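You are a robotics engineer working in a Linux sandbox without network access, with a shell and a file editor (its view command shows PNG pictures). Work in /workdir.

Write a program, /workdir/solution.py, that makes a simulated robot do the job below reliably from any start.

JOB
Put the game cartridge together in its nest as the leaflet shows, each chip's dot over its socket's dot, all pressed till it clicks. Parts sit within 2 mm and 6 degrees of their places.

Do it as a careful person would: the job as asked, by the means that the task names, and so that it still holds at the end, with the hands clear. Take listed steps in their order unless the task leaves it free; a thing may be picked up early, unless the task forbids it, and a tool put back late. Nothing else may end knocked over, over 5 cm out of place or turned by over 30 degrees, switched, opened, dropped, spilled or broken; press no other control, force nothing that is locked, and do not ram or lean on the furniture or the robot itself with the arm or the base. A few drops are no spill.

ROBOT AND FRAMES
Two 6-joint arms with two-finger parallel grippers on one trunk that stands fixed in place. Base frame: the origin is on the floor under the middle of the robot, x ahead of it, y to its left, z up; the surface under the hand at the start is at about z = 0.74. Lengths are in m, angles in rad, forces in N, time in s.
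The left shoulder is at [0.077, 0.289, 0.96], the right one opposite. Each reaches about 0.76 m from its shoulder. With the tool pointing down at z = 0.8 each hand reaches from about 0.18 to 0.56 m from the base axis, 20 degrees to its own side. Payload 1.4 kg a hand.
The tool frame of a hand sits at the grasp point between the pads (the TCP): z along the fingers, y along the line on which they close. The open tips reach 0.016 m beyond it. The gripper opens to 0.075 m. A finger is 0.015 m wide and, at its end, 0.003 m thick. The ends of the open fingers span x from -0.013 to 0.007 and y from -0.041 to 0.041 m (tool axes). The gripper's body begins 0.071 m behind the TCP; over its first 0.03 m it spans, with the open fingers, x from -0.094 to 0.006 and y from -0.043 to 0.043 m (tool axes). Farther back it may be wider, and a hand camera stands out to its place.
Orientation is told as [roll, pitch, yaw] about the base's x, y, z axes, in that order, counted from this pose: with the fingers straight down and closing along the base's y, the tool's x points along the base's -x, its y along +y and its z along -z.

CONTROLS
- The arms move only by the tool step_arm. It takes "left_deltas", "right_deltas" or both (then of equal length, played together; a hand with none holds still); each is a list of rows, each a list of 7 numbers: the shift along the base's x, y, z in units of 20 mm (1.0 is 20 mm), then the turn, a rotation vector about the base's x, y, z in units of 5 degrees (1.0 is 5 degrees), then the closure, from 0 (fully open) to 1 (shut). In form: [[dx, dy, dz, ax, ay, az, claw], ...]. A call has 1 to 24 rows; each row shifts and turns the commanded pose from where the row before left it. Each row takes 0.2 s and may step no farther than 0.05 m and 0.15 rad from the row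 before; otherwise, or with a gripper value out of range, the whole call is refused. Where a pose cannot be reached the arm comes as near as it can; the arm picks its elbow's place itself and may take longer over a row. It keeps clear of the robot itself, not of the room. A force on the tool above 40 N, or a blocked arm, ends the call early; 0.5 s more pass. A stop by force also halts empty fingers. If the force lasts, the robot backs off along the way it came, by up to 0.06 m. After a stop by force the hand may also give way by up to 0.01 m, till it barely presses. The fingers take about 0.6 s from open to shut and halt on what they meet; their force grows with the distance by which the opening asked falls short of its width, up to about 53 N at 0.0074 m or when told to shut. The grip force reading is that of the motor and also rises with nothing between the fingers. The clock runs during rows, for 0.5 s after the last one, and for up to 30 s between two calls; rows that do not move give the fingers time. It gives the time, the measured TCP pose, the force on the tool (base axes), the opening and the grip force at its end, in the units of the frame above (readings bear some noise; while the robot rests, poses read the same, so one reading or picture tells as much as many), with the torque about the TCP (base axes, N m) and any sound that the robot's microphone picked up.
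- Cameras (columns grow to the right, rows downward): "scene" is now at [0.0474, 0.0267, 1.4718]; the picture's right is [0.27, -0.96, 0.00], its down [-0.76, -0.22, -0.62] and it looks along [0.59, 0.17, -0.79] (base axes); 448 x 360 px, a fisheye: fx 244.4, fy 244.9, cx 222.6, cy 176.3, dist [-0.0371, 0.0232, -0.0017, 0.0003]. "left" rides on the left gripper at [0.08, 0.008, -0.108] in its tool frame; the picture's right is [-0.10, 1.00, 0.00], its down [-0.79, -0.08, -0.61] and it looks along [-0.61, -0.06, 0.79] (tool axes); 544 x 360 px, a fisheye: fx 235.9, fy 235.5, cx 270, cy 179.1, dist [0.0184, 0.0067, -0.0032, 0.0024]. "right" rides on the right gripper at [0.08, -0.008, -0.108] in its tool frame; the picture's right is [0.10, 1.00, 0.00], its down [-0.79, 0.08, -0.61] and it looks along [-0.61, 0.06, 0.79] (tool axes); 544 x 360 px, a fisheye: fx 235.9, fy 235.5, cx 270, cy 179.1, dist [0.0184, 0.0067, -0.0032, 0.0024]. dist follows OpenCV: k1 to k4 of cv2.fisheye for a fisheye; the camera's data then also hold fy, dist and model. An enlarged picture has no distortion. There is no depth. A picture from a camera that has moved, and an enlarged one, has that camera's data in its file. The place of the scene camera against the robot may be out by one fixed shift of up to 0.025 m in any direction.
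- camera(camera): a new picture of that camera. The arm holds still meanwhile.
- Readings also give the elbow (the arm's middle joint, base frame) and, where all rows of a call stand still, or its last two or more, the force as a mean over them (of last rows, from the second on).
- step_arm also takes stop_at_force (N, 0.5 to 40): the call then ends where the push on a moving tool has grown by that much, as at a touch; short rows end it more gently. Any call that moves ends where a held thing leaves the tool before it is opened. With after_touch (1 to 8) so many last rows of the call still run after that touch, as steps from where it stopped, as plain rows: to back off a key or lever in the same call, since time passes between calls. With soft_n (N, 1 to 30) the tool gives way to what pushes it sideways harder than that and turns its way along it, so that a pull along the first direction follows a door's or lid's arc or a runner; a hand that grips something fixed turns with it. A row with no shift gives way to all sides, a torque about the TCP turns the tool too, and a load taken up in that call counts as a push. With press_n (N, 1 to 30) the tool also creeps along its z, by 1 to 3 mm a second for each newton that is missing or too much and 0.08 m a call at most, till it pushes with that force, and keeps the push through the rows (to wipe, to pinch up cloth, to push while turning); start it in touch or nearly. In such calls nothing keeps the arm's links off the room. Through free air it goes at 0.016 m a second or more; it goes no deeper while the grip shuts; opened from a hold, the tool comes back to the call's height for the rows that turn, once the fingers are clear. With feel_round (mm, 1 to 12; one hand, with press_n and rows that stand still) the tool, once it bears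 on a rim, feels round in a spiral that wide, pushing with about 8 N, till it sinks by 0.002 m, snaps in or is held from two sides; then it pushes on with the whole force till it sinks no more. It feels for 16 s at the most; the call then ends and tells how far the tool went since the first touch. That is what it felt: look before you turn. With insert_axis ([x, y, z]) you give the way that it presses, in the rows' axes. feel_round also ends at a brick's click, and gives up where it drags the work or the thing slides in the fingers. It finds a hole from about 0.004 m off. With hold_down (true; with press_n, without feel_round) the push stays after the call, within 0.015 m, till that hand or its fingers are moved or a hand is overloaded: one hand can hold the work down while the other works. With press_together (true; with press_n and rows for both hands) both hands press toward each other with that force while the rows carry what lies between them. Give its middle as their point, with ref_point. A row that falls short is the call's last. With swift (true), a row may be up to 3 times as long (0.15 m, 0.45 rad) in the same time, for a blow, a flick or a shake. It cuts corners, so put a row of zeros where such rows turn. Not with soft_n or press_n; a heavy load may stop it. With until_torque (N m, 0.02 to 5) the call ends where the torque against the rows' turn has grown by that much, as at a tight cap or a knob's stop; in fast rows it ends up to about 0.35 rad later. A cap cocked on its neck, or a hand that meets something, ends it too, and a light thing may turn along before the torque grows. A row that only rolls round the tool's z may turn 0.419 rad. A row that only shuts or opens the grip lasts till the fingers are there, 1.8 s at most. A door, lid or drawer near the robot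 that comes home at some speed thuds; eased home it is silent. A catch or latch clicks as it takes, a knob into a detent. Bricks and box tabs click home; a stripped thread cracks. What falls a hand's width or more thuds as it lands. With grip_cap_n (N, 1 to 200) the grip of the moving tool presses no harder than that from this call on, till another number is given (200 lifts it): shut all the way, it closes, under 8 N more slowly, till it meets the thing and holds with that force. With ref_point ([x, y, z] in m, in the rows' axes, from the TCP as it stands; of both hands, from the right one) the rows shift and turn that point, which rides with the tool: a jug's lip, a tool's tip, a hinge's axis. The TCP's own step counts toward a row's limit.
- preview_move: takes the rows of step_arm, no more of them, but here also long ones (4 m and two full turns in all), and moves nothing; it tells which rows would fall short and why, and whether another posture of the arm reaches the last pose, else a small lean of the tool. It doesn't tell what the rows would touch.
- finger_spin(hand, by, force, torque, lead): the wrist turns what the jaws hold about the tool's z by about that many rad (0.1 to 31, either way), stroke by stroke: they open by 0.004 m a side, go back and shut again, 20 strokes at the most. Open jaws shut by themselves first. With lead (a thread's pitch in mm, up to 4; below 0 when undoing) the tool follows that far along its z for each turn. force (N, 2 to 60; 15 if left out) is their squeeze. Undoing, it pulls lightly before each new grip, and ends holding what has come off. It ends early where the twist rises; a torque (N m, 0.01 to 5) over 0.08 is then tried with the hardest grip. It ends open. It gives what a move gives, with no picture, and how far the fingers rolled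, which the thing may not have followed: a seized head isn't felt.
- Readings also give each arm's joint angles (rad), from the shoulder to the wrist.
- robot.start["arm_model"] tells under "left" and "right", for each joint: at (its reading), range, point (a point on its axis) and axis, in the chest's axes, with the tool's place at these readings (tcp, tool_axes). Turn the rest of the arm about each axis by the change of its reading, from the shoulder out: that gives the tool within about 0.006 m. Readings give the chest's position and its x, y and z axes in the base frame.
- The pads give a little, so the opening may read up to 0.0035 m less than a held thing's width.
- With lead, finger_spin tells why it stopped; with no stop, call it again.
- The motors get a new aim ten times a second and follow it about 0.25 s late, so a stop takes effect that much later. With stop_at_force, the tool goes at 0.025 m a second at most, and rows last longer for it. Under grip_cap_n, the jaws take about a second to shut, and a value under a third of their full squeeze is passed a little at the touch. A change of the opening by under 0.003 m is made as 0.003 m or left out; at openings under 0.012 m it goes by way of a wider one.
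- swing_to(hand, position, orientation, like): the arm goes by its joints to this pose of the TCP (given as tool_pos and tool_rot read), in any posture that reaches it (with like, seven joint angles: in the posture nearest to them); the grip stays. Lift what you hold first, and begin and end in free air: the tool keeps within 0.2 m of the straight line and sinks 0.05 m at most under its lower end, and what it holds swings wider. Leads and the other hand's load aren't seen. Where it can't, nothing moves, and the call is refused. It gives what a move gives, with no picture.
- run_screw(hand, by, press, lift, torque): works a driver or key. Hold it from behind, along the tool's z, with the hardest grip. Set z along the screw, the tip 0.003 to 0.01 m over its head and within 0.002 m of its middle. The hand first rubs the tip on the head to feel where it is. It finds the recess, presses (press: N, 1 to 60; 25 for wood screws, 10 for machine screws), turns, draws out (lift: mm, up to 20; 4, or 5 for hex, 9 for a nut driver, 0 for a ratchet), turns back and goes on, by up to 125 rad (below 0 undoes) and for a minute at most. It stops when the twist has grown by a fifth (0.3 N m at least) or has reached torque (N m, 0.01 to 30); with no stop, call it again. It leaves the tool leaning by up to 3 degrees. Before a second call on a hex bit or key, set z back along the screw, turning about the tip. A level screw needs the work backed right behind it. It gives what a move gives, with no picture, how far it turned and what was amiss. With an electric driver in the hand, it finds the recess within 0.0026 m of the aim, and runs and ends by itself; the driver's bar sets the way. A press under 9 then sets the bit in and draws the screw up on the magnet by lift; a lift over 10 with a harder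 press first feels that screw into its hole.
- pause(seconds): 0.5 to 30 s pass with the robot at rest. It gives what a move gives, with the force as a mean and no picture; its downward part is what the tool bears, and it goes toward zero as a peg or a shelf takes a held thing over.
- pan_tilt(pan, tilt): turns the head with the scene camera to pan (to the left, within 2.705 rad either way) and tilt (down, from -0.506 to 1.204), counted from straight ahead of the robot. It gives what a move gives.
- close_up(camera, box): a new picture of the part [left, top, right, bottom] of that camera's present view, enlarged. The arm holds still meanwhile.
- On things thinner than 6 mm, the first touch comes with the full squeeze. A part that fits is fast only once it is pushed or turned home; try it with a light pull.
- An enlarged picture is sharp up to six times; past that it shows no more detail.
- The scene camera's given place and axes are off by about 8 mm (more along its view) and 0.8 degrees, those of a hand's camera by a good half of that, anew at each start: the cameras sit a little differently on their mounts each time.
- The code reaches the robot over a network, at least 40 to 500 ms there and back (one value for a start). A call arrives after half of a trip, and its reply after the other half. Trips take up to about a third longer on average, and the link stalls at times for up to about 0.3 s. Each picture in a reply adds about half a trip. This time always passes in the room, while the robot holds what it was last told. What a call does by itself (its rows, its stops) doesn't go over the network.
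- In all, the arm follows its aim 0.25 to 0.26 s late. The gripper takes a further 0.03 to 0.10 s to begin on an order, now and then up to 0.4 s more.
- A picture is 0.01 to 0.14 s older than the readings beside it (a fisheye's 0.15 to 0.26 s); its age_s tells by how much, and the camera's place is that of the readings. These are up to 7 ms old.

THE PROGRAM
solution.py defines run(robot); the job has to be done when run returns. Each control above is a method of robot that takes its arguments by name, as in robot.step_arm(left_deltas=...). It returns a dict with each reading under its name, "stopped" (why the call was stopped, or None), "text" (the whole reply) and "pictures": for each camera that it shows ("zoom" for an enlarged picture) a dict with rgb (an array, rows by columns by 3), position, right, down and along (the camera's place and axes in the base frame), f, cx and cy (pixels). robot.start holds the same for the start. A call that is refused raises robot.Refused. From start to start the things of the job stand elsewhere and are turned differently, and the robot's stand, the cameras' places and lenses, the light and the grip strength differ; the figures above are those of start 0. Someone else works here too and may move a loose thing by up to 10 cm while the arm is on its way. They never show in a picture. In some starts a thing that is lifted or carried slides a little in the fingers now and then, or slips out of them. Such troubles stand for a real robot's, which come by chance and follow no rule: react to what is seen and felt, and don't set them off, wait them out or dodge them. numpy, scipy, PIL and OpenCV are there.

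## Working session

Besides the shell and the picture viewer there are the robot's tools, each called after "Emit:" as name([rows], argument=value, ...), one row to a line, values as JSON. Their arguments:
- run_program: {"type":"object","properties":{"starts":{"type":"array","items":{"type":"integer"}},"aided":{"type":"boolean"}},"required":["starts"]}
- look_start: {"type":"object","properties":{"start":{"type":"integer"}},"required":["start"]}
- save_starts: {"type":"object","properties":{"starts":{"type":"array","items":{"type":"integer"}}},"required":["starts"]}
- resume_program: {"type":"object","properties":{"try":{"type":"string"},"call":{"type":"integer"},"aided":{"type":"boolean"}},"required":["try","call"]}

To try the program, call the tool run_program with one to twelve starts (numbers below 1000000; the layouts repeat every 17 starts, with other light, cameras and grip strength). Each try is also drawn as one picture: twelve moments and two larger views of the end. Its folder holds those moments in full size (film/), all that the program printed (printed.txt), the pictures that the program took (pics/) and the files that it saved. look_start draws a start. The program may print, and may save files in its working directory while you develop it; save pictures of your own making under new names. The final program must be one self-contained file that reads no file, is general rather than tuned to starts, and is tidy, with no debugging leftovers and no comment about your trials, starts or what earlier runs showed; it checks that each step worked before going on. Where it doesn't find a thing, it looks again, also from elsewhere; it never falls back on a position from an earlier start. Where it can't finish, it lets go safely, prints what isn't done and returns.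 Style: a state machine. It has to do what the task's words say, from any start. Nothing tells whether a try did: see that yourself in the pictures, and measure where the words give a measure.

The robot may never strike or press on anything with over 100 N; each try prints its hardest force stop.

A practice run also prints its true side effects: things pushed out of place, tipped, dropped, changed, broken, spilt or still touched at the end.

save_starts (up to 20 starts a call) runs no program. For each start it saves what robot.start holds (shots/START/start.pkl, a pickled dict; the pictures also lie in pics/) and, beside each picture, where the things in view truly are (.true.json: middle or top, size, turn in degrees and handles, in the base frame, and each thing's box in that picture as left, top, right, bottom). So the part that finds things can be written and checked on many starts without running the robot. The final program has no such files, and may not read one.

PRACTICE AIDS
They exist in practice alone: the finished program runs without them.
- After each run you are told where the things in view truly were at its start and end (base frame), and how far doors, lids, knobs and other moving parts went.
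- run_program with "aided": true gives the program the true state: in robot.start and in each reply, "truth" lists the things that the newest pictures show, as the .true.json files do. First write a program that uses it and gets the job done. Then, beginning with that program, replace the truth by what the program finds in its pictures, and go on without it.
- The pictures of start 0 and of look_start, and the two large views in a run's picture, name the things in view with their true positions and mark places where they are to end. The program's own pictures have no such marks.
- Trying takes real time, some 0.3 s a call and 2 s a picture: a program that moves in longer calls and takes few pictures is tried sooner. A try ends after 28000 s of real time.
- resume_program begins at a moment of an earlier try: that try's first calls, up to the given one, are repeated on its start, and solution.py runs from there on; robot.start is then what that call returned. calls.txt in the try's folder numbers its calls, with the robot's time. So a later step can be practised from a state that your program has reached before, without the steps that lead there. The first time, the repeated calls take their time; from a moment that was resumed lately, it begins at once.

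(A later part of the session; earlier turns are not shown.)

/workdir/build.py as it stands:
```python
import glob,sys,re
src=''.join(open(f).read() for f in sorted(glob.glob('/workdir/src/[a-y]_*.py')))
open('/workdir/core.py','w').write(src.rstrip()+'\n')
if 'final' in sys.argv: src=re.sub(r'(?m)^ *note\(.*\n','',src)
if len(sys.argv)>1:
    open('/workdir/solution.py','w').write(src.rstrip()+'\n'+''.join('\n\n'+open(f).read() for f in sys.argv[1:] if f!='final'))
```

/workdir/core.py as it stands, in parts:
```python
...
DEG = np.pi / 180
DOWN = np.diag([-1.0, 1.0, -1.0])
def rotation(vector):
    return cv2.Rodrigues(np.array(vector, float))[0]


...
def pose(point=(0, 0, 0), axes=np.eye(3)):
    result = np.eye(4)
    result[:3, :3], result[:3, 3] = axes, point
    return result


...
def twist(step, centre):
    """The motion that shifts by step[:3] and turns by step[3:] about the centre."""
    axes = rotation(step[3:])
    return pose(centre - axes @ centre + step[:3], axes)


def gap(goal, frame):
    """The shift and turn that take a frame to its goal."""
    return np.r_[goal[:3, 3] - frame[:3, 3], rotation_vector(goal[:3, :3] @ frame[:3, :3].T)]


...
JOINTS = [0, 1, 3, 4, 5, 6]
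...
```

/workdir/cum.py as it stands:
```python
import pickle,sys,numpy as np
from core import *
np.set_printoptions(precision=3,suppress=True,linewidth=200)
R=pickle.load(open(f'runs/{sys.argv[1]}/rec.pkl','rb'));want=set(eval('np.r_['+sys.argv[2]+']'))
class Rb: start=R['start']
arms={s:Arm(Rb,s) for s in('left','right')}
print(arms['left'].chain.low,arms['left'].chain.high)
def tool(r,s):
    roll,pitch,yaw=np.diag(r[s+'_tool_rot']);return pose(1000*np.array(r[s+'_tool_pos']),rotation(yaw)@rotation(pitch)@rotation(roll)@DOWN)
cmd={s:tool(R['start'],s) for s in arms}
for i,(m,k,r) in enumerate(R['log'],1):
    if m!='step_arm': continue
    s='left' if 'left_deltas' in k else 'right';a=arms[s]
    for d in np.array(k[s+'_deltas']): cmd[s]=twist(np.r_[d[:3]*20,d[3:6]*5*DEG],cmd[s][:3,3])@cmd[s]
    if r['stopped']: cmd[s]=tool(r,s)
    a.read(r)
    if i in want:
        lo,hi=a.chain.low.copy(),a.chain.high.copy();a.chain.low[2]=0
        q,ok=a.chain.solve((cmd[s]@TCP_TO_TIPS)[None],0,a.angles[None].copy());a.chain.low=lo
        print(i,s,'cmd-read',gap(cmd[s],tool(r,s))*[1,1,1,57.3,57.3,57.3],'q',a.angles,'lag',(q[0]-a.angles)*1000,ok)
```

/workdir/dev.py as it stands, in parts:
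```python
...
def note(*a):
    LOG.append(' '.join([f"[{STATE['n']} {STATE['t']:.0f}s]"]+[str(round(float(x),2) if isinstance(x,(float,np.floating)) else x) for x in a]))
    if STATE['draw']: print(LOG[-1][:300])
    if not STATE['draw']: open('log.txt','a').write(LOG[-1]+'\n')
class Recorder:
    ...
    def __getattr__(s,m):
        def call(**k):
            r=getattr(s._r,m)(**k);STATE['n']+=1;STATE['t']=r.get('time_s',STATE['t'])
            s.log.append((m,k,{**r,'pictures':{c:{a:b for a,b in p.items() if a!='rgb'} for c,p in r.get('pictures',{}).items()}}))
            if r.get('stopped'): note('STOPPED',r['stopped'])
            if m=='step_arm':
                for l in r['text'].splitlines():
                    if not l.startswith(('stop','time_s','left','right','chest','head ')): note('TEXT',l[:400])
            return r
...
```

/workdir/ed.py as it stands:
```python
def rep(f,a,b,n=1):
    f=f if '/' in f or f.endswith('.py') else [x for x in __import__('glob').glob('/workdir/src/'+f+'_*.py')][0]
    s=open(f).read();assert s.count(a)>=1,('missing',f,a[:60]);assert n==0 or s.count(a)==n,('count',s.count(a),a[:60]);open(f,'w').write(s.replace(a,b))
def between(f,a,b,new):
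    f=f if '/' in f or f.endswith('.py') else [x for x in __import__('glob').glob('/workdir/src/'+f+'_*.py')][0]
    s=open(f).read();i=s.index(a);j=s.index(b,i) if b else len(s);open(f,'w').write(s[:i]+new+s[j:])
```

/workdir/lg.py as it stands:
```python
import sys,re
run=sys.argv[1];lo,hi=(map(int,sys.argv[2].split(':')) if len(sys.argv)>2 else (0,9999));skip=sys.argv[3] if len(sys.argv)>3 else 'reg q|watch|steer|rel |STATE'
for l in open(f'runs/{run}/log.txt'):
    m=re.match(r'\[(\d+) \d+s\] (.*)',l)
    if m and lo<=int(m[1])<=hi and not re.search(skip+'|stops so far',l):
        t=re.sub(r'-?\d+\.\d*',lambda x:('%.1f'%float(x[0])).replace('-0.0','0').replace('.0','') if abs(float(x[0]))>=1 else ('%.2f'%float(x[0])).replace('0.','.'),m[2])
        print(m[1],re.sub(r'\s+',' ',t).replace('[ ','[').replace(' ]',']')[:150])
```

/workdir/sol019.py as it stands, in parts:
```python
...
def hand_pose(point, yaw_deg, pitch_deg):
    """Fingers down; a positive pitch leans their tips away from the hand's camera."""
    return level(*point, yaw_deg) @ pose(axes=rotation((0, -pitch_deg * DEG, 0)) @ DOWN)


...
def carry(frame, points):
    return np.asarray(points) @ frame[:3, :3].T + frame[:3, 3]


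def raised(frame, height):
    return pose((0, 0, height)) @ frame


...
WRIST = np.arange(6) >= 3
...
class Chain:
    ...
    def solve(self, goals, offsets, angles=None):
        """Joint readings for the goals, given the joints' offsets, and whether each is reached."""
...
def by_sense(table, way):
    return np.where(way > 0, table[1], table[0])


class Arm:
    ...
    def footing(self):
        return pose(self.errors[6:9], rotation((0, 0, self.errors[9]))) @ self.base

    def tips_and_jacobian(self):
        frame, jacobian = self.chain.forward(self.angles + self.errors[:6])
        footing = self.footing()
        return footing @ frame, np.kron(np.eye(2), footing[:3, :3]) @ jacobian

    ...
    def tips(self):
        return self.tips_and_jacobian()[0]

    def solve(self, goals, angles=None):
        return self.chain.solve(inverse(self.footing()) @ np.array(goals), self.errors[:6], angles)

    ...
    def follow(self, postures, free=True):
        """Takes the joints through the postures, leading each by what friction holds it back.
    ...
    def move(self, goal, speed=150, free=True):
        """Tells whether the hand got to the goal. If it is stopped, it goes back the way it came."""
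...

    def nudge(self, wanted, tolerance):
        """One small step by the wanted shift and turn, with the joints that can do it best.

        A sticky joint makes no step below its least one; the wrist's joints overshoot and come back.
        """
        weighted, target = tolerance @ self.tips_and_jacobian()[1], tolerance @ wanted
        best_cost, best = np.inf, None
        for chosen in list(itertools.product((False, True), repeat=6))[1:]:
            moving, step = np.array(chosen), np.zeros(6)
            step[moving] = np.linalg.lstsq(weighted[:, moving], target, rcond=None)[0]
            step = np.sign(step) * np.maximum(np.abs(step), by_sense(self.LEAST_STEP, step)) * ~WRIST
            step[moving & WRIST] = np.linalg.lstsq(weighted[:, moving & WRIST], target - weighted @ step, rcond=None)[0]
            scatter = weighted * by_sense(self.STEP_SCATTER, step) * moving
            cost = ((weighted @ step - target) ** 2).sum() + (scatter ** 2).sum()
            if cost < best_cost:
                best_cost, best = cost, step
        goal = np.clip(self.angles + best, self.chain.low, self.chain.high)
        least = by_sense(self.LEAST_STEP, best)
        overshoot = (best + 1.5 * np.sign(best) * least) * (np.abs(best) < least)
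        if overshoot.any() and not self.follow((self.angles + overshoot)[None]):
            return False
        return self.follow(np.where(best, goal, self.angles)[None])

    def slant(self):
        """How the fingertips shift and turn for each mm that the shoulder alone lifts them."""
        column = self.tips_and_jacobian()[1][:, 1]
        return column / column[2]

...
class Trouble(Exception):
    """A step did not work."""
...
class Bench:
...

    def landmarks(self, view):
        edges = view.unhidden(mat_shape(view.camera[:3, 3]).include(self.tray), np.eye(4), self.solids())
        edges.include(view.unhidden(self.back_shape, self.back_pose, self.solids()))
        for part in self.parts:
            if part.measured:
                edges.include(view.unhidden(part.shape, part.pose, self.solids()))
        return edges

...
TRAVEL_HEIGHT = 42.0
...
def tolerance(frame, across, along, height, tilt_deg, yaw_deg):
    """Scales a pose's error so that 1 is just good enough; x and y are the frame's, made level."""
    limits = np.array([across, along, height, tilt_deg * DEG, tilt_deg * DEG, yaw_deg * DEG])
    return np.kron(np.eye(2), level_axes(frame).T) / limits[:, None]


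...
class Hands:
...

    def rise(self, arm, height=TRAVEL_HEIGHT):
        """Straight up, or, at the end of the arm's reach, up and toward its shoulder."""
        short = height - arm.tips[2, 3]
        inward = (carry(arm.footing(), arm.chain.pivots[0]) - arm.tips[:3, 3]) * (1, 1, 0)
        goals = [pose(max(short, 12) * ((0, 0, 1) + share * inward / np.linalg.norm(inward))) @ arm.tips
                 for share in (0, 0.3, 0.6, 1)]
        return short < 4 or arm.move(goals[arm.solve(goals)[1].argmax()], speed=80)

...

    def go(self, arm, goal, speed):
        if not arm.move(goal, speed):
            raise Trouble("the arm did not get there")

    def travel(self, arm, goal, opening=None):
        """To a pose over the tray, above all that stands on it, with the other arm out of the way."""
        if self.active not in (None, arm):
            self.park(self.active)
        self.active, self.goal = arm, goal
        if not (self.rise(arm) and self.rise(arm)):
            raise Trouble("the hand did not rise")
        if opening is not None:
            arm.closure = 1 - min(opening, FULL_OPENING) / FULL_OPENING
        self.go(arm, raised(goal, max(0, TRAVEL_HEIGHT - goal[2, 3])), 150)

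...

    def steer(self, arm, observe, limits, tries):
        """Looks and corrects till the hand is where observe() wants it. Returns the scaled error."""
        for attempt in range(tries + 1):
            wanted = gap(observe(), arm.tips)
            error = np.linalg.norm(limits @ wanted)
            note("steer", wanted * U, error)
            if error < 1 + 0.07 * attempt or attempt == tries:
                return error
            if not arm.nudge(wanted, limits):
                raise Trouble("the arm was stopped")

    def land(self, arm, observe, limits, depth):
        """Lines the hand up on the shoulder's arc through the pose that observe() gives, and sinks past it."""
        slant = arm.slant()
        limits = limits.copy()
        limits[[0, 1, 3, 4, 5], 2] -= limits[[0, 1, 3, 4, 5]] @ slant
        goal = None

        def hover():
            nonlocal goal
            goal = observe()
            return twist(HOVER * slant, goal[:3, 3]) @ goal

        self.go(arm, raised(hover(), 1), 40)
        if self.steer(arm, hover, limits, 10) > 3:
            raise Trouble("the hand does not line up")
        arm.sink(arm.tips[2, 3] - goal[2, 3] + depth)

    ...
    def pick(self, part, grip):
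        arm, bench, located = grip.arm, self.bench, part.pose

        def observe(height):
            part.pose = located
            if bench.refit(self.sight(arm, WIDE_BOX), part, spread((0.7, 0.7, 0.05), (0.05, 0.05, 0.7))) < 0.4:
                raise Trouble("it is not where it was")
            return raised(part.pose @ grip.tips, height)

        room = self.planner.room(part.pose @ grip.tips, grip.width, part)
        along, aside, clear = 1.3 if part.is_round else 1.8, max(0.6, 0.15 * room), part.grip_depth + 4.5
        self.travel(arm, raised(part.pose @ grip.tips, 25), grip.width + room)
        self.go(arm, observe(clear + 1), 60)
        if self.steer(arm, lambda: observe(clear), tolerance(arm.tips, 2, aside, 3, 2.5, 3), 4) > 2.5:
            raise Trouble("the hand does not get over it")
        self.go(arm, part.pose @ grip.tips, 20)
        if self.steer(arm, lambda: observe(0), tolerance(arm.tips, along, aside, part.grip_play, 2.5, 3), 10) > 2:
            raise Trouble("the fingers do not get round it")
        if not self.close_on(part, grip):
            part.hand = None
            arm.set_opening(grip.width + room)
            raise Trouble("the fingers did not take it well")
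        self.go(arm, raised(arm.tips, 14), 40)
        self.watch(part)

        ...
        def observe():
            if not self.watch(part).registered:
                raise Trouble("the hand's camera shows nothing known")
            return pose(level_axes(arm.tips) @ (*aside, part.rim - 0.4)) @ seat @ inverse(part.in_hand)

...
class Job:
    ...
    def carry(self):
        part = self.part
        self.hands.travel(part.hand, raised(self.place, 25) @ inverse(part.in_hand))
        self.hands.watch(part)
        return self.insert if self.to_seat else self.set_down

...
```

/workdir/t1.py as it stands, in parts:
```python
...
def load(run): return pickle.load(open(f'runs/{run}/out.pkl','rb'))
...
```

```bash
cd /workdir && cat > an14.py <<'EOF'
import pickle,glob,sys,numpy as np
from core import *
np.set_printoptions(precision=2,suppress=True,linewidth=200)
def tool(r,s):
    roll,pitch,yaw=np.diag(r[s+'_tool_rot']);return pose(1000*np.array(r[s+'_tool_pos']),rotation(yaw)@rotation(pitch)@rotation(roll)@DOWN)
for f in sorted(glob.glob('runs/01[0-39]*/rec.pkl')):
    R=pickle.load(open(f,'rb'));cmd={s:tool(R['start'],s) for s in('left','right')};last=None
    for i,(m,k,r) in enumerate(R['log'],1):
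        if m!='step_arm': continue
        s='left' if 'left_deltas' in k else 'right'
        for d in np.array(k[s+'_deltas']): cmd[s]=twist(np.r_[d[:3]*20,d[3:6]*5*DEG],cmd[s][:3,3])@cmd[s]
        if r['stopped']: cmd[s]=tool(r,s)
        q=np.array(r[s+'_joint angles'])[JOINTS];g=gap(cmd[s],tool(r,s))
        if q[2]<.66 and (last is None or abs(q-last).max()>.08):
            last=q;print(f[5:-8],i,s[0],q,r[s+'_tool_pos'],'F',np.linalg.norm(r[s+'_wrist_force']).round(),'gap',np.linalg.norm(g[:3]).round(),(np.linalg.norm(g[3:])/DEG).round(1),'OOR' if 'out of reach' in r['text'] else '')
EOF
python3 an14.py | head -70; grep -h "TEXT" runs/01[239]*/log.txt | grep -v heard | cut -d' ' -f3- | cut -c1-200 | sort | uniq -c | sort -rn | head
```

```text
011_start4 15 l [0.8  1.25 0.53 0.91 1.94 0.73] [0.5017, -0.104, 0.8227] F 7.0 gap 11.0 1.6 
011_start4 21 l [0.8  1.27 0.63 0.82 1.94 0.74] [0.4968, -0.1014, 0.7848] F 3.0 gap 3.0 0.9 
011_start4 101 r [0.37 1.22 0.58 1.33 1.57 0.95] [0.514, -0.0878, 0.8159] F 5.0 gap 11.0 1.8 
012_start4 419 r [ 0.52  1.19  0.66  1.31  1.59 -0.99] [0.5052, -0.0907, 0.8102] F 8.0 gap 7.0 1.2 
012_start4 421 r [ 0.53  1.25  0.58  1.34  1.6  -1.  ] [0.5085, -0.09, 0.8023] F 9.0 gap 8.0 1.7 
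013_start2 37 l [ 0.73  1.19  0.65  1.23  1.6  -0.87] [0.463, -0.0103, 0.8097] F 9.0 gap 7.0 1.5 
013_start2 120 r [0.64 1.23 0.56 1.18 1.7  0.62] [0.4795, 0.0168, 0.8059] F 1.0 gap 12.0 1.2 
013_start2 283 l [ 0.77  1.15  0.43  1.25  1.58 -0.8 ] [0.4795, -0.059, 0.8867] F 8.0 gap 47.0 11.4 
013_start2 386 r [ 1.01  1.08  0.6   1.3   1.41 -0.54] [0.3238, 0.1314, 0.8731] F 8.0 gap 9.0 1.3 
013_start2 456 l [ 0.73  1.13  0.49  1.27  1.57 -0.88] [0.4828, -0.0341, 0.882] F 10.0 gap 34.0 8.1 
013_start3 96 r [ 0.63  1.21  0.6   1.33  1.54 -0.97] [0.4767, -0.0342, 0.8106] F 7.0 gap 8.0 1.6 
013_start5 392 r [ 0.22  1.3   0.45  1.31  1.51 -0.04] [0.5487, -0.1826, 0.8019] F 2.0 gap 6.0 1.4 
013_start5 409 r [ 0.21  1.39  0.33  1.36  1.41 -0.12] [0.5456, -0.1761, 0.7905] F 4.0 gap 9.0 1.9 
013_start8 204 l [ 0.76  1.21  0.62  1.29  1.55 -0.79] [0.4368, -0.0189, 0.808] F 8.0 gap 10.0 1.8 
013_start9 70 l [ 0.59  1.09  0.65  1.5   1.54 -1.02] [0.4598, 0.0737, 0.8611] F 4.0 gap 7.0 0.8 
013_start9 283 r [0.58 1.14 0.59 1.34 1.29 1.89] [0.4658, 0.0671, 0.8696] F 8.0 gap 4.0 0.9 
013_start9 652 r [0.68 1.1  0.55 1.28 1.69 0.66] [0.461, 0.0306, 0.8754] F 8.0 gap 5.0 2.3 
019_start11 212 r [ 0.73  1.2   0.62  1.26  1.49 -0.82] [0.446, 0.023, 0.8071] F 9.0 gap 10.0 1.7 
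019_start11 292 l [0.92 1.2  0.6  1.16 1.6  0.98] [0.3597, -0.1487, 0.816] F 7.0 gap 4.0 0.5 
019_start11 369 l [ 0.76  1.1   0.51  1.19  1.52 -0.81] [0.4808, -0.0632, 0.8917] F 11.0 gap 58.0 13.7 
019_start11 371 l [ 0.76  1.08  0.61  1.14  1.52 -0.82] [0.4742, -0.0602, 0.8762] F 2.0 gap 0.0 0.0 
019_start13 633 r [ 0.53  1.08  0.59  1.4   1.59 -1.03] [0.5099, -0.0819, 0.8816] F 5.0 gap 10.0 1.4 
019_start3 274 r [ 0.63  1.3   0.51  1.44  1.7  -0.97] [0.4793, -0.064, 0.8] F 2.0 gap 13.0 2.4 
019_start3 278 r [ 0.64  1.28  0.61  1.37  1.71 -0.99] [0.4756, -0.0672, 0.7873] F 2.0 gap 13.0 1.8 
019_start3 286 r [ 0.63  1.3   0.52  1.49  1.71 -1.  ] [0.4707, -0.0742, 0.8034] F 2.0 gap 18.0 2.1 
019_start5 360 l [ 0.71  1.09  0.64  1.38  1.7  -1.93] [0.5004, 0.0023, 0.8701] F 6.0 gap 3.0 0.7 
019_start5 519 l [0.44 1.22 0.64 1.27 1.37 1.73] [0.5081, 0.0071, 0.8111] F 8.0 gap 8.0 1.3 
019_start9 448 r [ 0.67  1.23  0.55  1.2   1.35 -0.89] [0.476, 0.0324, 0.8088] F 5.0 gap 8.0 1.6 
019_start9 461 r [ 0.67  1.2   0.65  1.12  1.34 -0.95] [0.4758, 0.0337, 0.8013] F 3.0 gap 16.0 1.6 
019_start9 468 r [ 0.67  1.23  0.64  1.1   1.37 -0.81] [0.4759, 0.0324, 0.7899] F 6.0 gap 10.0 1.4 
019_start9 480 r [ 0.67  1.24  0.55  1.19  1.37 -0.78] [0.4752, 0.0324, 0.8078] F 6.0 gap 4.0 0.9 
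019_start9 557 r [ 0.78  1.09  0.57  1.48  1.54 -1.58] [0.4458, 0.0291, 0.8774] F 8.0 gap 8.0 1.4 
```

```bash
cd /workdir && python3 - <<'EOF'
import pickle,glob,re,collections
for run,calls in (('019_start11',(375,377,382,43,447,448)),('019_start9',(127,128))):
    R=pickle.load(open(f'/workdir/runs/{run}/rec.pkl','rb'))
    for i in calls:
        m,k,r=R['log'][i-1]
        print(run,i,m,[l[:420] for l in r['text'].splitlines() if not l.startswith(('time','left_','right_','chest','head','stops so')) and 'allow' not in l])
EOF
python3 lg.py 019_start9 70:135 'reg q|watch|rel |STATE'
```

```text
019_start11 375 step_arm ['right hand out of reach, approached as far as the arm can: row 2 (row 2: the arm would meet the other arm; short by 0.008 m and 0.087 rad)']
019_start11 377 step_arm ['right hand out of reach, approached as far as the arm can: row 1 (row 1: the arm would meet the other arm; short by 0.005 m and 0.017 rad)']
019_start11 382 step_arm ['right hand out of reach, approached as far as the arm can: row 12 (row 12: the arm would meet the other arm; short by 0.003 m and 0.105 rad)']
019_start11 43 step_arm []
019_start11 447 step_arm ['right hand out of reach, approached as far as the arm can: row 3 (row 3: the arm would meet the other arm; short by 0.005 m and 0.07 rad)']
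019_start11 448 step_arm ['right hand out of reach, approached as far as the arm can: row 1 (row 1: the arm would meet the other arm; short by 0.015 m and 0.052 rad)']
019_start9 127 step_arm []
019_start9 128 step_arm ['stopped in row 24 (left hand): the held thing left the tool; the commanded pose is now the measured one']
72 steer [-1.5 .19 -1.9 .20 .02 -.34] 2.2
75 steer [-.52 .84 -1.8 .44 -.22 -.33] 1.4
78 steer [-.94 .80 -1.8 .42 -.18 .05] 1.5
81 steer [-.87 .77 -1.8 .42 -.21 -.19] 1.4
84 steer [-.83 .81 -1.9 .46 -.21 -.45] 1.6
87 steer [-1.2 .85 -1.9 .46 -.16 -.13] 1.8
90 steer [-1.1 .86 -2 .47 -.23 -.47] 1.9
93 steer [-1.4 .90 -2.1 .44 -.13 -.23] 2.1
96 steer [.30 -.39 -2.3 .22 -.50 .02] 3.2
96 TROUBLE the hand does not line up
96 route left 50 -89.8 3.4 False [-120 -35 .00] 30.2
108 set [-2.4 1.2 1.8 .06 .22 -.23]
110 let go 10.1
115 seek 12 .85 [-122 -34 .04 119.8 .01]
115 route left 51 -150.2 -10 True [.00 .00 11.5] 90
120 steer [-.72 .55 -2.1 .16 -.20 .33] .93
122 steer [.45 -.11 -.15 -.15 -.14 .16] .41
123 closed 49.6 [-.45 .11 .15 .15 .14 -.16] [.12 -.22 -.29 -.08 -.10 .10]
124 grasp .86 [-.23 -.17 -.08 .06 -.22 -.02] [-.12 -.02 .17 -.00 .26 -.05]
128 STOPPED stopped in row 24 (left hand): the held thing left the tool; the commanded pose is now the measured one
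128 TROUBLE the arm did not get there
131 tilted .65 .90 3.6 [-86.5 -.84 3.3]
131 seek 12 .90 [-86.5 -.84 3.3 -66.8 3.6]
131 route left 51 23.1 -10 True [.00 .00 11.5] 90
135 steer [2.3 .27 -.09 -.24 -.40 .04] 1.2
```

```bash
cd /workdir && python3 cum.py 019_start9 62:96 | cut -c1-200; python3 lg.py 019_start9 18:66 'reg q|watch|rel |STATE'; python3 lg.py 019_start11 43:75 'watch|rel |STATE'
```

```text
[-2.553 -1.506  0.36  -1.506  0.065 -2.029] [1.12  2.029 3.024 1.506 3.077 2.029]
63 left cmd-read [ -5.029   1.48  -13.047   1.575   0.97    0.381] q [ 0.582  1.074  0.935  1.171  1.521 -1.019] lag [ 7.222 30.792 -1.155 -0.957 12.786 14.582] [ True]
65 left cmd-read [ -6.089   2.043 -12.29    1.406   1.004   0.184] q [ 0.583  1.09   0.944  1.143  1.527 -1.014] lag [ 6.749 22.31  11.815 -6.373 10.255 10.48 ] [ True]
67 left cmd-read [-0.547 -0.531  1.298  0.13  -0.043  0.665] q [ 0.579  1.089  0.945  1.142  1.524 -1.001] lag [ 1.579 -0.03  -4.869  4.883  1.846 13.254] [ True]
68 left cmd-read [ 0.047 -1.15   0.818 -0.308  0.082 -0.41 ] q [ 0.577  1.089  0.944  1.143  1.515 -1.012] lag [ 0.527 -0.884 -2.422  1.949 -5.058 -6.812] [ True]
70 left cmd-read [ 1.484  2.055  1.341  0.533 -0.392  0.137] q [ 0.578  1.09   0.943  1.143  1.524 -1.012] lag [-1.366 -1.109 -1.947  2.339 11.48   1.417] [ True]
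71 left cmd-read [-0.684 -1.131  0.758 -0.653  0.374  0.332] q [ 0.578  1.091  0.942  1.144  1.521 -1.013] lag [ -2.094  -1.409  -1.907   2.377 -13.236   3.261] [ True]
73 left cmd-read [-0.604 -1.03   0.842 -0.405  0.239  0.607] q [ 0.578  1.09   0.942  1.144  1.509 -0.998] lag [-0.99  -0.217 -3.942  3.204 -8.521  9.317] [ True]
74 left cmd-read [ 2.072  1.812  1.237  0.487 -0.48  -0.37 ] q [ 0.578  1.091  0.941  1.146  1.517 -1.014] lag [-1.023 -1.181 -1.618  0.762 11.95  -7.064] [ True]
76 left cmd-read [ 1.296  0.632  0.986 -0.048 -0.159 -0.716] q [ 0.578  1.093  0.937  1.149  1.517 -1.022] lag [ -1.475  -2.659   0.929  -0.296   1.343 -13.937] [ True]
77 left cmd-read [0.08  0.295 1.071 0.188 0.014 0.726] q [ 0.577  1.09   0.943  1.144  1.516 -1.018] lag [-0.445  2.714 -9.101  7.682  2.18  12.323] [ True]
79 left cmd-read [-0.03   0.395  1.094 -0.012 -0.024  0.969] q [ 0.578  1.091  0.942  1.145  1.517 -1.009] lag [-1.622 -1.059 -2.443  2.219 -0.506 15.302] [ True]
80 left cmd-read [ 0.924  0.65   0.997 -0.027 -0.091 -0.415] q [ 0.578  1.092  0.939  1.147  1.518 -1.016] lag [-1.525 -2.1   -0.097  1.077  0.785 -8.75 ] [ True]
82 left cmd-read [ 0.127  0.569  0.997  0.104 -0.033  0.589] q [ 0.578  1.092  0.939  1.147  1.517 -1.002] lag [-1.095 -0.246 -3.298  3.54   1.504  9.252] [ True]
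83 left cmd-read [ 1.278  0.559  0.975 -0.057 -0.1   -0.688] q [ 0.578  1.093  0.937  1.148  1.517 -1.012] lag [ -1.591  -1.348  -1.565   1.636   0.615 -13.598] [ True]
85 left cmd-read [ 1.067  0.365  1.074  0.053 -0.157 -0.599] q [ 0.577  1.094  0.936  1.149  1.516 -1.024] lag [ -0.408  -1.299  -1.783   1.885   2.673 -10.782] [ True]
86 left cmd-read [0.138 0.608 1.087 0.091 0.027 0.875] q [ 0.578  1.092  0.939  1.146  1.516 -1.016] lag [-1.71   1.328 -6.728  5.906  0.588 13.608] [ True]
88 left cmd-read [ 0.041  0.59   1.097  0.106 -0.023  0.779] q [ 0.578  1.091  0.94   1.145  1.515 -1.003] lag [-1.253 -0.194 -3.799  3.964  1.332 12.406] [ True]
89 left cmd-read [ 1.015  0.463  1.084 -0.046 -0.153 -0.529] q [ 0.577  1.094  0.936  1.148  1.515 -1.012] lag [ -1.08   -2.984   1.175  -0.297   1.16  -10.29 ] [ True]
91 left cmd-read [ 1.252  0.351  0.783 -0.048 -0.098 -0.578] q [ 0.577  1.093  0.935  1.149  1.516 -1.021] lag [ -1.293  -0.148  -3.101   1.977   0.649 -11.383] [ True]
92 left cmd-read [0.06  0.494 1.086 0.034 0.026 0.838] q [ 0.578  1.093  0.937  1.148  1.517 -1.014] lag [-1.674  0.405 -5.091  4.669 -0.214 12.971] [ True]
94 left cmd-read [-0.115  0.885  0.994  0.129  0.217 -0.712] q [ 0.577  1.092  0.937  1.164  1.517 -1.024] lag [ -0.635  -0.081  -3.253   8.428   0.503 -13.071] [ True]
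95 left cmd-read [ 2.403 -1.048  0.672 -0.253 -0.623  0.853] q [ 0.577  1.092  0.938  1.154  1.516 -1.019] lag [-1.001 -0.246 -3.508 -8.521  1.713 13.978] [ True]
20 steer [-2 .83 -3.8 .21 .79 -.17] 1.9
22 steer [-1.2 .92 -2 .23 .51 -.17] 1.2
24 steer [-.42 -.47 -1.6 -.21 .62 1] .78
26 steer [-2.9 -.00 -2.6 .25 .62 -.11] 5.1
28 steer [-.06 1.8 -.65 -2.5 .53 .02] 1.9
31 steer [.13 -.59 -.15 -3.2 .51 .43] 1.4
34 steer [-.16 -.30 -.24 -3.1 .54 .10] 1.4
37 steer [-.16 -.36 -.33 -3.1 .55 .32] 1.4
40 steer [-.22 -.37 -.36 -3.1 .57 .32] 1.5
43 steer [-.10 -.36 -.43 -3.1 .58 .60] 1.5
46 steer [-.24 -.37 -.46 -3.1 .59 .51] 1.6
49 steer [-.02 -.39 -.53 -3.1 .58 .87] 1.6
51 steer [-.60 -1.4 -.32 -3.5 .67 .32] 1.8
53 steer [-.30 -.01 -.33 -3.5 .69 .51] 1.6
54 closed 50 [.30 .01 .33 3.5 -.69 -.51] [-.10 -.10 -.00 -.00 .00 -.00]
55 grasp .90 [-.03 -.15 .22 3.3 -.64 .21] [.14 -.01 .02 .12 -.05 -.73]
66 steer [-2 .07 -2.5 .15 .20 -.21] 3.1
43 TROUBLE the arm did not get there
43 route left 48.7 90.1 -4.9 False [-75 140 .00] -90.9
46  reg q .56 177 [-11.8 .53 -6.8 -4.8 .03 .27] sd [6.5 6.7 5.5]
47  reg q .30 6 [-.11 .01 -.01 -.01 .01 -.01] sd [.90 .80 .70]
48  reg q .61 157 [2.5 .23 -.57 -.30 1.6 .16] sd [1.2 1.1 1]
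50  reg q .75 108 [-.70 .57 -.08 .12 .15 -.07] sd [.90 .80 .80]
52  reg q .79 95 [-2.4 1.1 -.24 .22 .37 -.03] sd [.90 .80 .70]
55  reg q .82 96 [-.27 -.04 -.41 .05 .06 -.13] sd [.90 .80 .80]
55 set [-3.4 2.1 11.6 .70 .66 .08]
55 TROUBLE something lies where it was to be put down
55 route left 48.7 -90.8 -4.8 False [-75 140 .00] -60.9
58  reg q .50 10 [-3.5 4.4 -3.8 .80 .81 .26] sd [1.5 1.3 1.2]
59  reg q .63 308 [2.6 -1.4 -3.5 -.06 -.53 -.68] sd [.90 .90 1]
61  reg q .67 205 [-1.5 -2.2 -2.8 -.88 .98 .38] sd [.90 .90 .80]
63  reg q .82 153 [-.14 1.2 -.57 -.01 .05 .21] sd [.80 .80 .60]
66  reg q .88 131 [-.28 .04 .36 -.18 .09 .18] sd [.80 .80 .60]
66 set [-.94 .11 1.4 -.27 .12 .24]
68 let go 10
72  reg q .73 809 [4.8 -.66 -2.8 -.18 .18 .27] sd [1.2 1.1 1]
73  reg q .80 270 [.34 -.47 -.82 -.07 .09 .04] sd [.70 .70 .70]
73 seek 12 .84 [-81.6 136.9 -.03 31.5 .02]
73 route left 51 -58.5 10 True [.00 .00 11.5] -90
75  reg q .75 1506 [-5.4 -1.1 -2.7 .63 -.33 -.32] sd [2.5 2 2]
```

```bash
cd /workdir && cat > e1.py <<'EOF'
from ed import *
between('g','    def rise(self','    def go(self','''    def rise(self, arm, height=TRAVEL_HEIGHT, bend=0.6):
        """Straight up, or, where that would leave the elbow less bent, up and toward the shoulder."""
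        short = height - arm.tips[2, 3]
        inward = (carry(arm.footing(), arm.chain.pivots[0]) - arm.tips[:3, 3]) * (1, 1, 0)
        goals = [pose(max(short, 12) * ((0, 0, 1) + share * inward / np.linalg.norm(inward))) @ arm.tips
                 for share in (0, 0.3, 0.6, 1)]
        angles, reached = arm.solve(goals)
        return short < 4 or arm.move(goals[(np.minimum(angles[:, 2], bend) * reached).argmax()], speed=80)

    def park(self, arm):
        """Takes a hand away from the tray. Tells whether it got there."""
        aside = hand_pose((270, 400 if arm.side == "left" else -400, 930), 0, 0)
        for height in 75, 90, 60:
            self.rise(arm, height, 0.9)
            if arm.move(arm.footing() @ aside, speed=200):
                self.active = None if self.active is arm else self.active
                return True
        return False

''')
rep('g','''        if self.active not in (None, arm):
            self.park(self.active)
''','''        if self.active not in (None, arm) and not self.park(self.active):
            raise Trouble("the other arm is in the way")
''')
between('g','    def steer(self','    def land','''    def steer(self, arm, observe, limits, tries):
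        """Looks and corrects till the hand is where observe() wants it, or no step would help.

        Returns the scaled error.
        """
        for attempt in range(tries + 1):
            wanted = gap(observe(), arm.tips)
            error = np.linalg.norm(limits @ wanted)
            step, expected = arm.best_step(wanted, limits)
            note("steer", wanted * U, error, expected)
            if error < 1 + 0.07 * attempt or attempt == tries or (attempt and expected > 0.9 * error):
                return error
            if not arm.nudge(step):
                raise Trouble("the arm was stopped")

    def line_up(self, arm, observe, limits, good_enough):
        """Comes down to the pose that observe() gives, anew from above if it ends too far off."""
        for approach in range(3):
            if approach:
                self.go(arm, raised(observe(), 10), 40)
            self.go(arm, raised(observe(), 1), 40)
            if self.steer(arm, observe, limits, 7) < good_enough + 0.5 * approach:
                return
        raise Trouble("the hand does not line up")

''')
rep('g','''        self.go(arm, raised(hover(), 1), 40)
        if self.steer(arm, hover, limits, 10) > 3:
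            raise Trouble("the hand does not line up")
''','''        self.line_up(arm, hover, limits, 1.9)
''')
rep('g','''        self.go(arm, observe(clear + 1), 60)
        if self.steer(arm, lambda: observe(clear), tolerance(arm.tips, 2, aside, 3, 2.5, 3), 4) > 2.5:
            raise Trouble("the hand does not get over it")
''','''        self.line_up(arm, lambda: observe(clear), tolerance(part.pose @ grip.tips, 2, aside, 3, 2.5, 3), 2)
''')
between('d','    def nudge(self','    def slant','''    def best_step(self, wanted, tolerance):
        """The joints' step that best makes a small shift and turn, and the scaled error to expect after it.

        A sticky joint makes no step below its least one, but for the wrist's, which overshoot and come back.
        """
        weighted, target = tolerance @ self.tips_and_jacobian()[1], tolerance @ wanted
        best_cost, best = np.inf, None
        for chosen in list(itertools.product((False, True), repeat=6))[1:]:
            moving, step = np.array(chosen), np.zeros(6)
            step[moving] = np.linalg.lstsq(weighted[:, moving], target, rcond=None)[0]
            step = np.sign(step) * np.maximum(np.abs(step), by_sense(self.LEAST_STEP, step)) * ~WRIST
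            step[moving & WRIST] = np.linalg.lstsq(weighted[:, moving & WRIST], target - weighted @ step, rcond=None)[0]
            scatter = weighted * by_sense(self.STEP_SCATTER, step) * moving
            cost = ((weighted @ step - target) ** 2).sum() + (scatter ** 2).sum()
            if cost < best_cost:
                best_cost, best = cost, step
        return best, np.sqrt(best_cost)

    def nudge(self, step):
        goal = np.clip(self.angles + step, self.chain.low, self.chain.high)
        least = by_sense(self.LEAST_STEP, step)
        overshoot = (step + 1.5 * np.sign(step) * least) * (np.abs(step) < least)
        if overshoot.any() and not self.follow((self.angles + overshoot)[None]):
            return False
        return self.follow(np.where(step, goal, self.angles)[None])

''')
rep('dev.py',"if not l.startswith(('stop','time_s','left','right','chest','head '))","if 'out of reach' in l or not l.startswith(('stop','time_s','left','right','chest','head '))")
EOF
python3 e1.py; cat st.py; python3 st.py $(ls runs | grep ^019)
```

```text
import sys,re
# steering efficiency per run: list of (call, error) sequences
for run in sys.argv[1:]:
    seq=[];out=[];last=None
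    for l in open(f'runs/{run}/log.txt'):
        m=re.match(r'\[(\d+) \d+s\] (\w+)(.*)',l)
        if not m: continue
        if m[2]=='steer': seq.append(float(l.split()[-1]))
        elif m[2] in('closed','landed','bore','TROUBLE') : out.append(m[2][0]+str(len(seq)));seq=[]
    print(run,' '.join(out))
019_start11 c9 T0 T0 c5 l6 c9 l7 b2 c2 l6 b2 T5 c4 T0 c5 l8 b6 T0 T0 T0 T0 T0 T0 T0 T5 T0 c7 T0 T0 T0 T0 T0
019_start13 c9 c14 l11 c13 l11 b2 c4 l7 b2 c2 l4 b5 T12 c4 T0 c5 l2 b2 c4 l11 b1 c8 l8 b4
019_start3 c8 l9 c5 l3 b1 c3 l2 b2 c4 l1 b3 c12 l2 b1 c4 l3 b1 c4 l5 b4
019_start5 c12 c2 l10 c10 l4 b4 c6 c5 l3 b1 c4 l4 b7 c2 l5 b2 c3 T0 c2 l2 b2 c4 l3 b3
019_start7 c4 l2 c4 l5 b2 c4 l3 b3 c6 l5 b2 c5 l4 b1 c4 l5 b2 c4 l11 b1
019_start9 c14 T11 c2 T0 c6 l5 c6 l8 l4 l5 b5 c2 c4 l5 b2 c6 l4 b2 c3 l3 l5 b4 c2 T0 c4 l2 b1 c2 T0 l3 b2
```

```bash
cd /workdir && cat > e1.py <<'EOF'
from ed import *
rep('d','        return best, np.sqrt(best_cost)\n','        return best, np.linalg.norm(weighted @ best - target)\n')
rep('d','and the scaled error to expect after it.','and the scaled error that it leaves.')
rep('g','step, expected = arm.best_step','step, left_over = arm.best_step')
rep('g','note("steer", wanted * U, error, expected)','note("steer", wanted * U, left_over, error)')
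rep('g','(attempt and expected > 0.9 * error)','(attempt and left_over > 0.85 * error)')
EOF
python3 e1.py; python3 build.py dev.py; python3 -m pyflakes solution.py 2>&1 | head
```

```text
python3.13: No module named pyflakes
```

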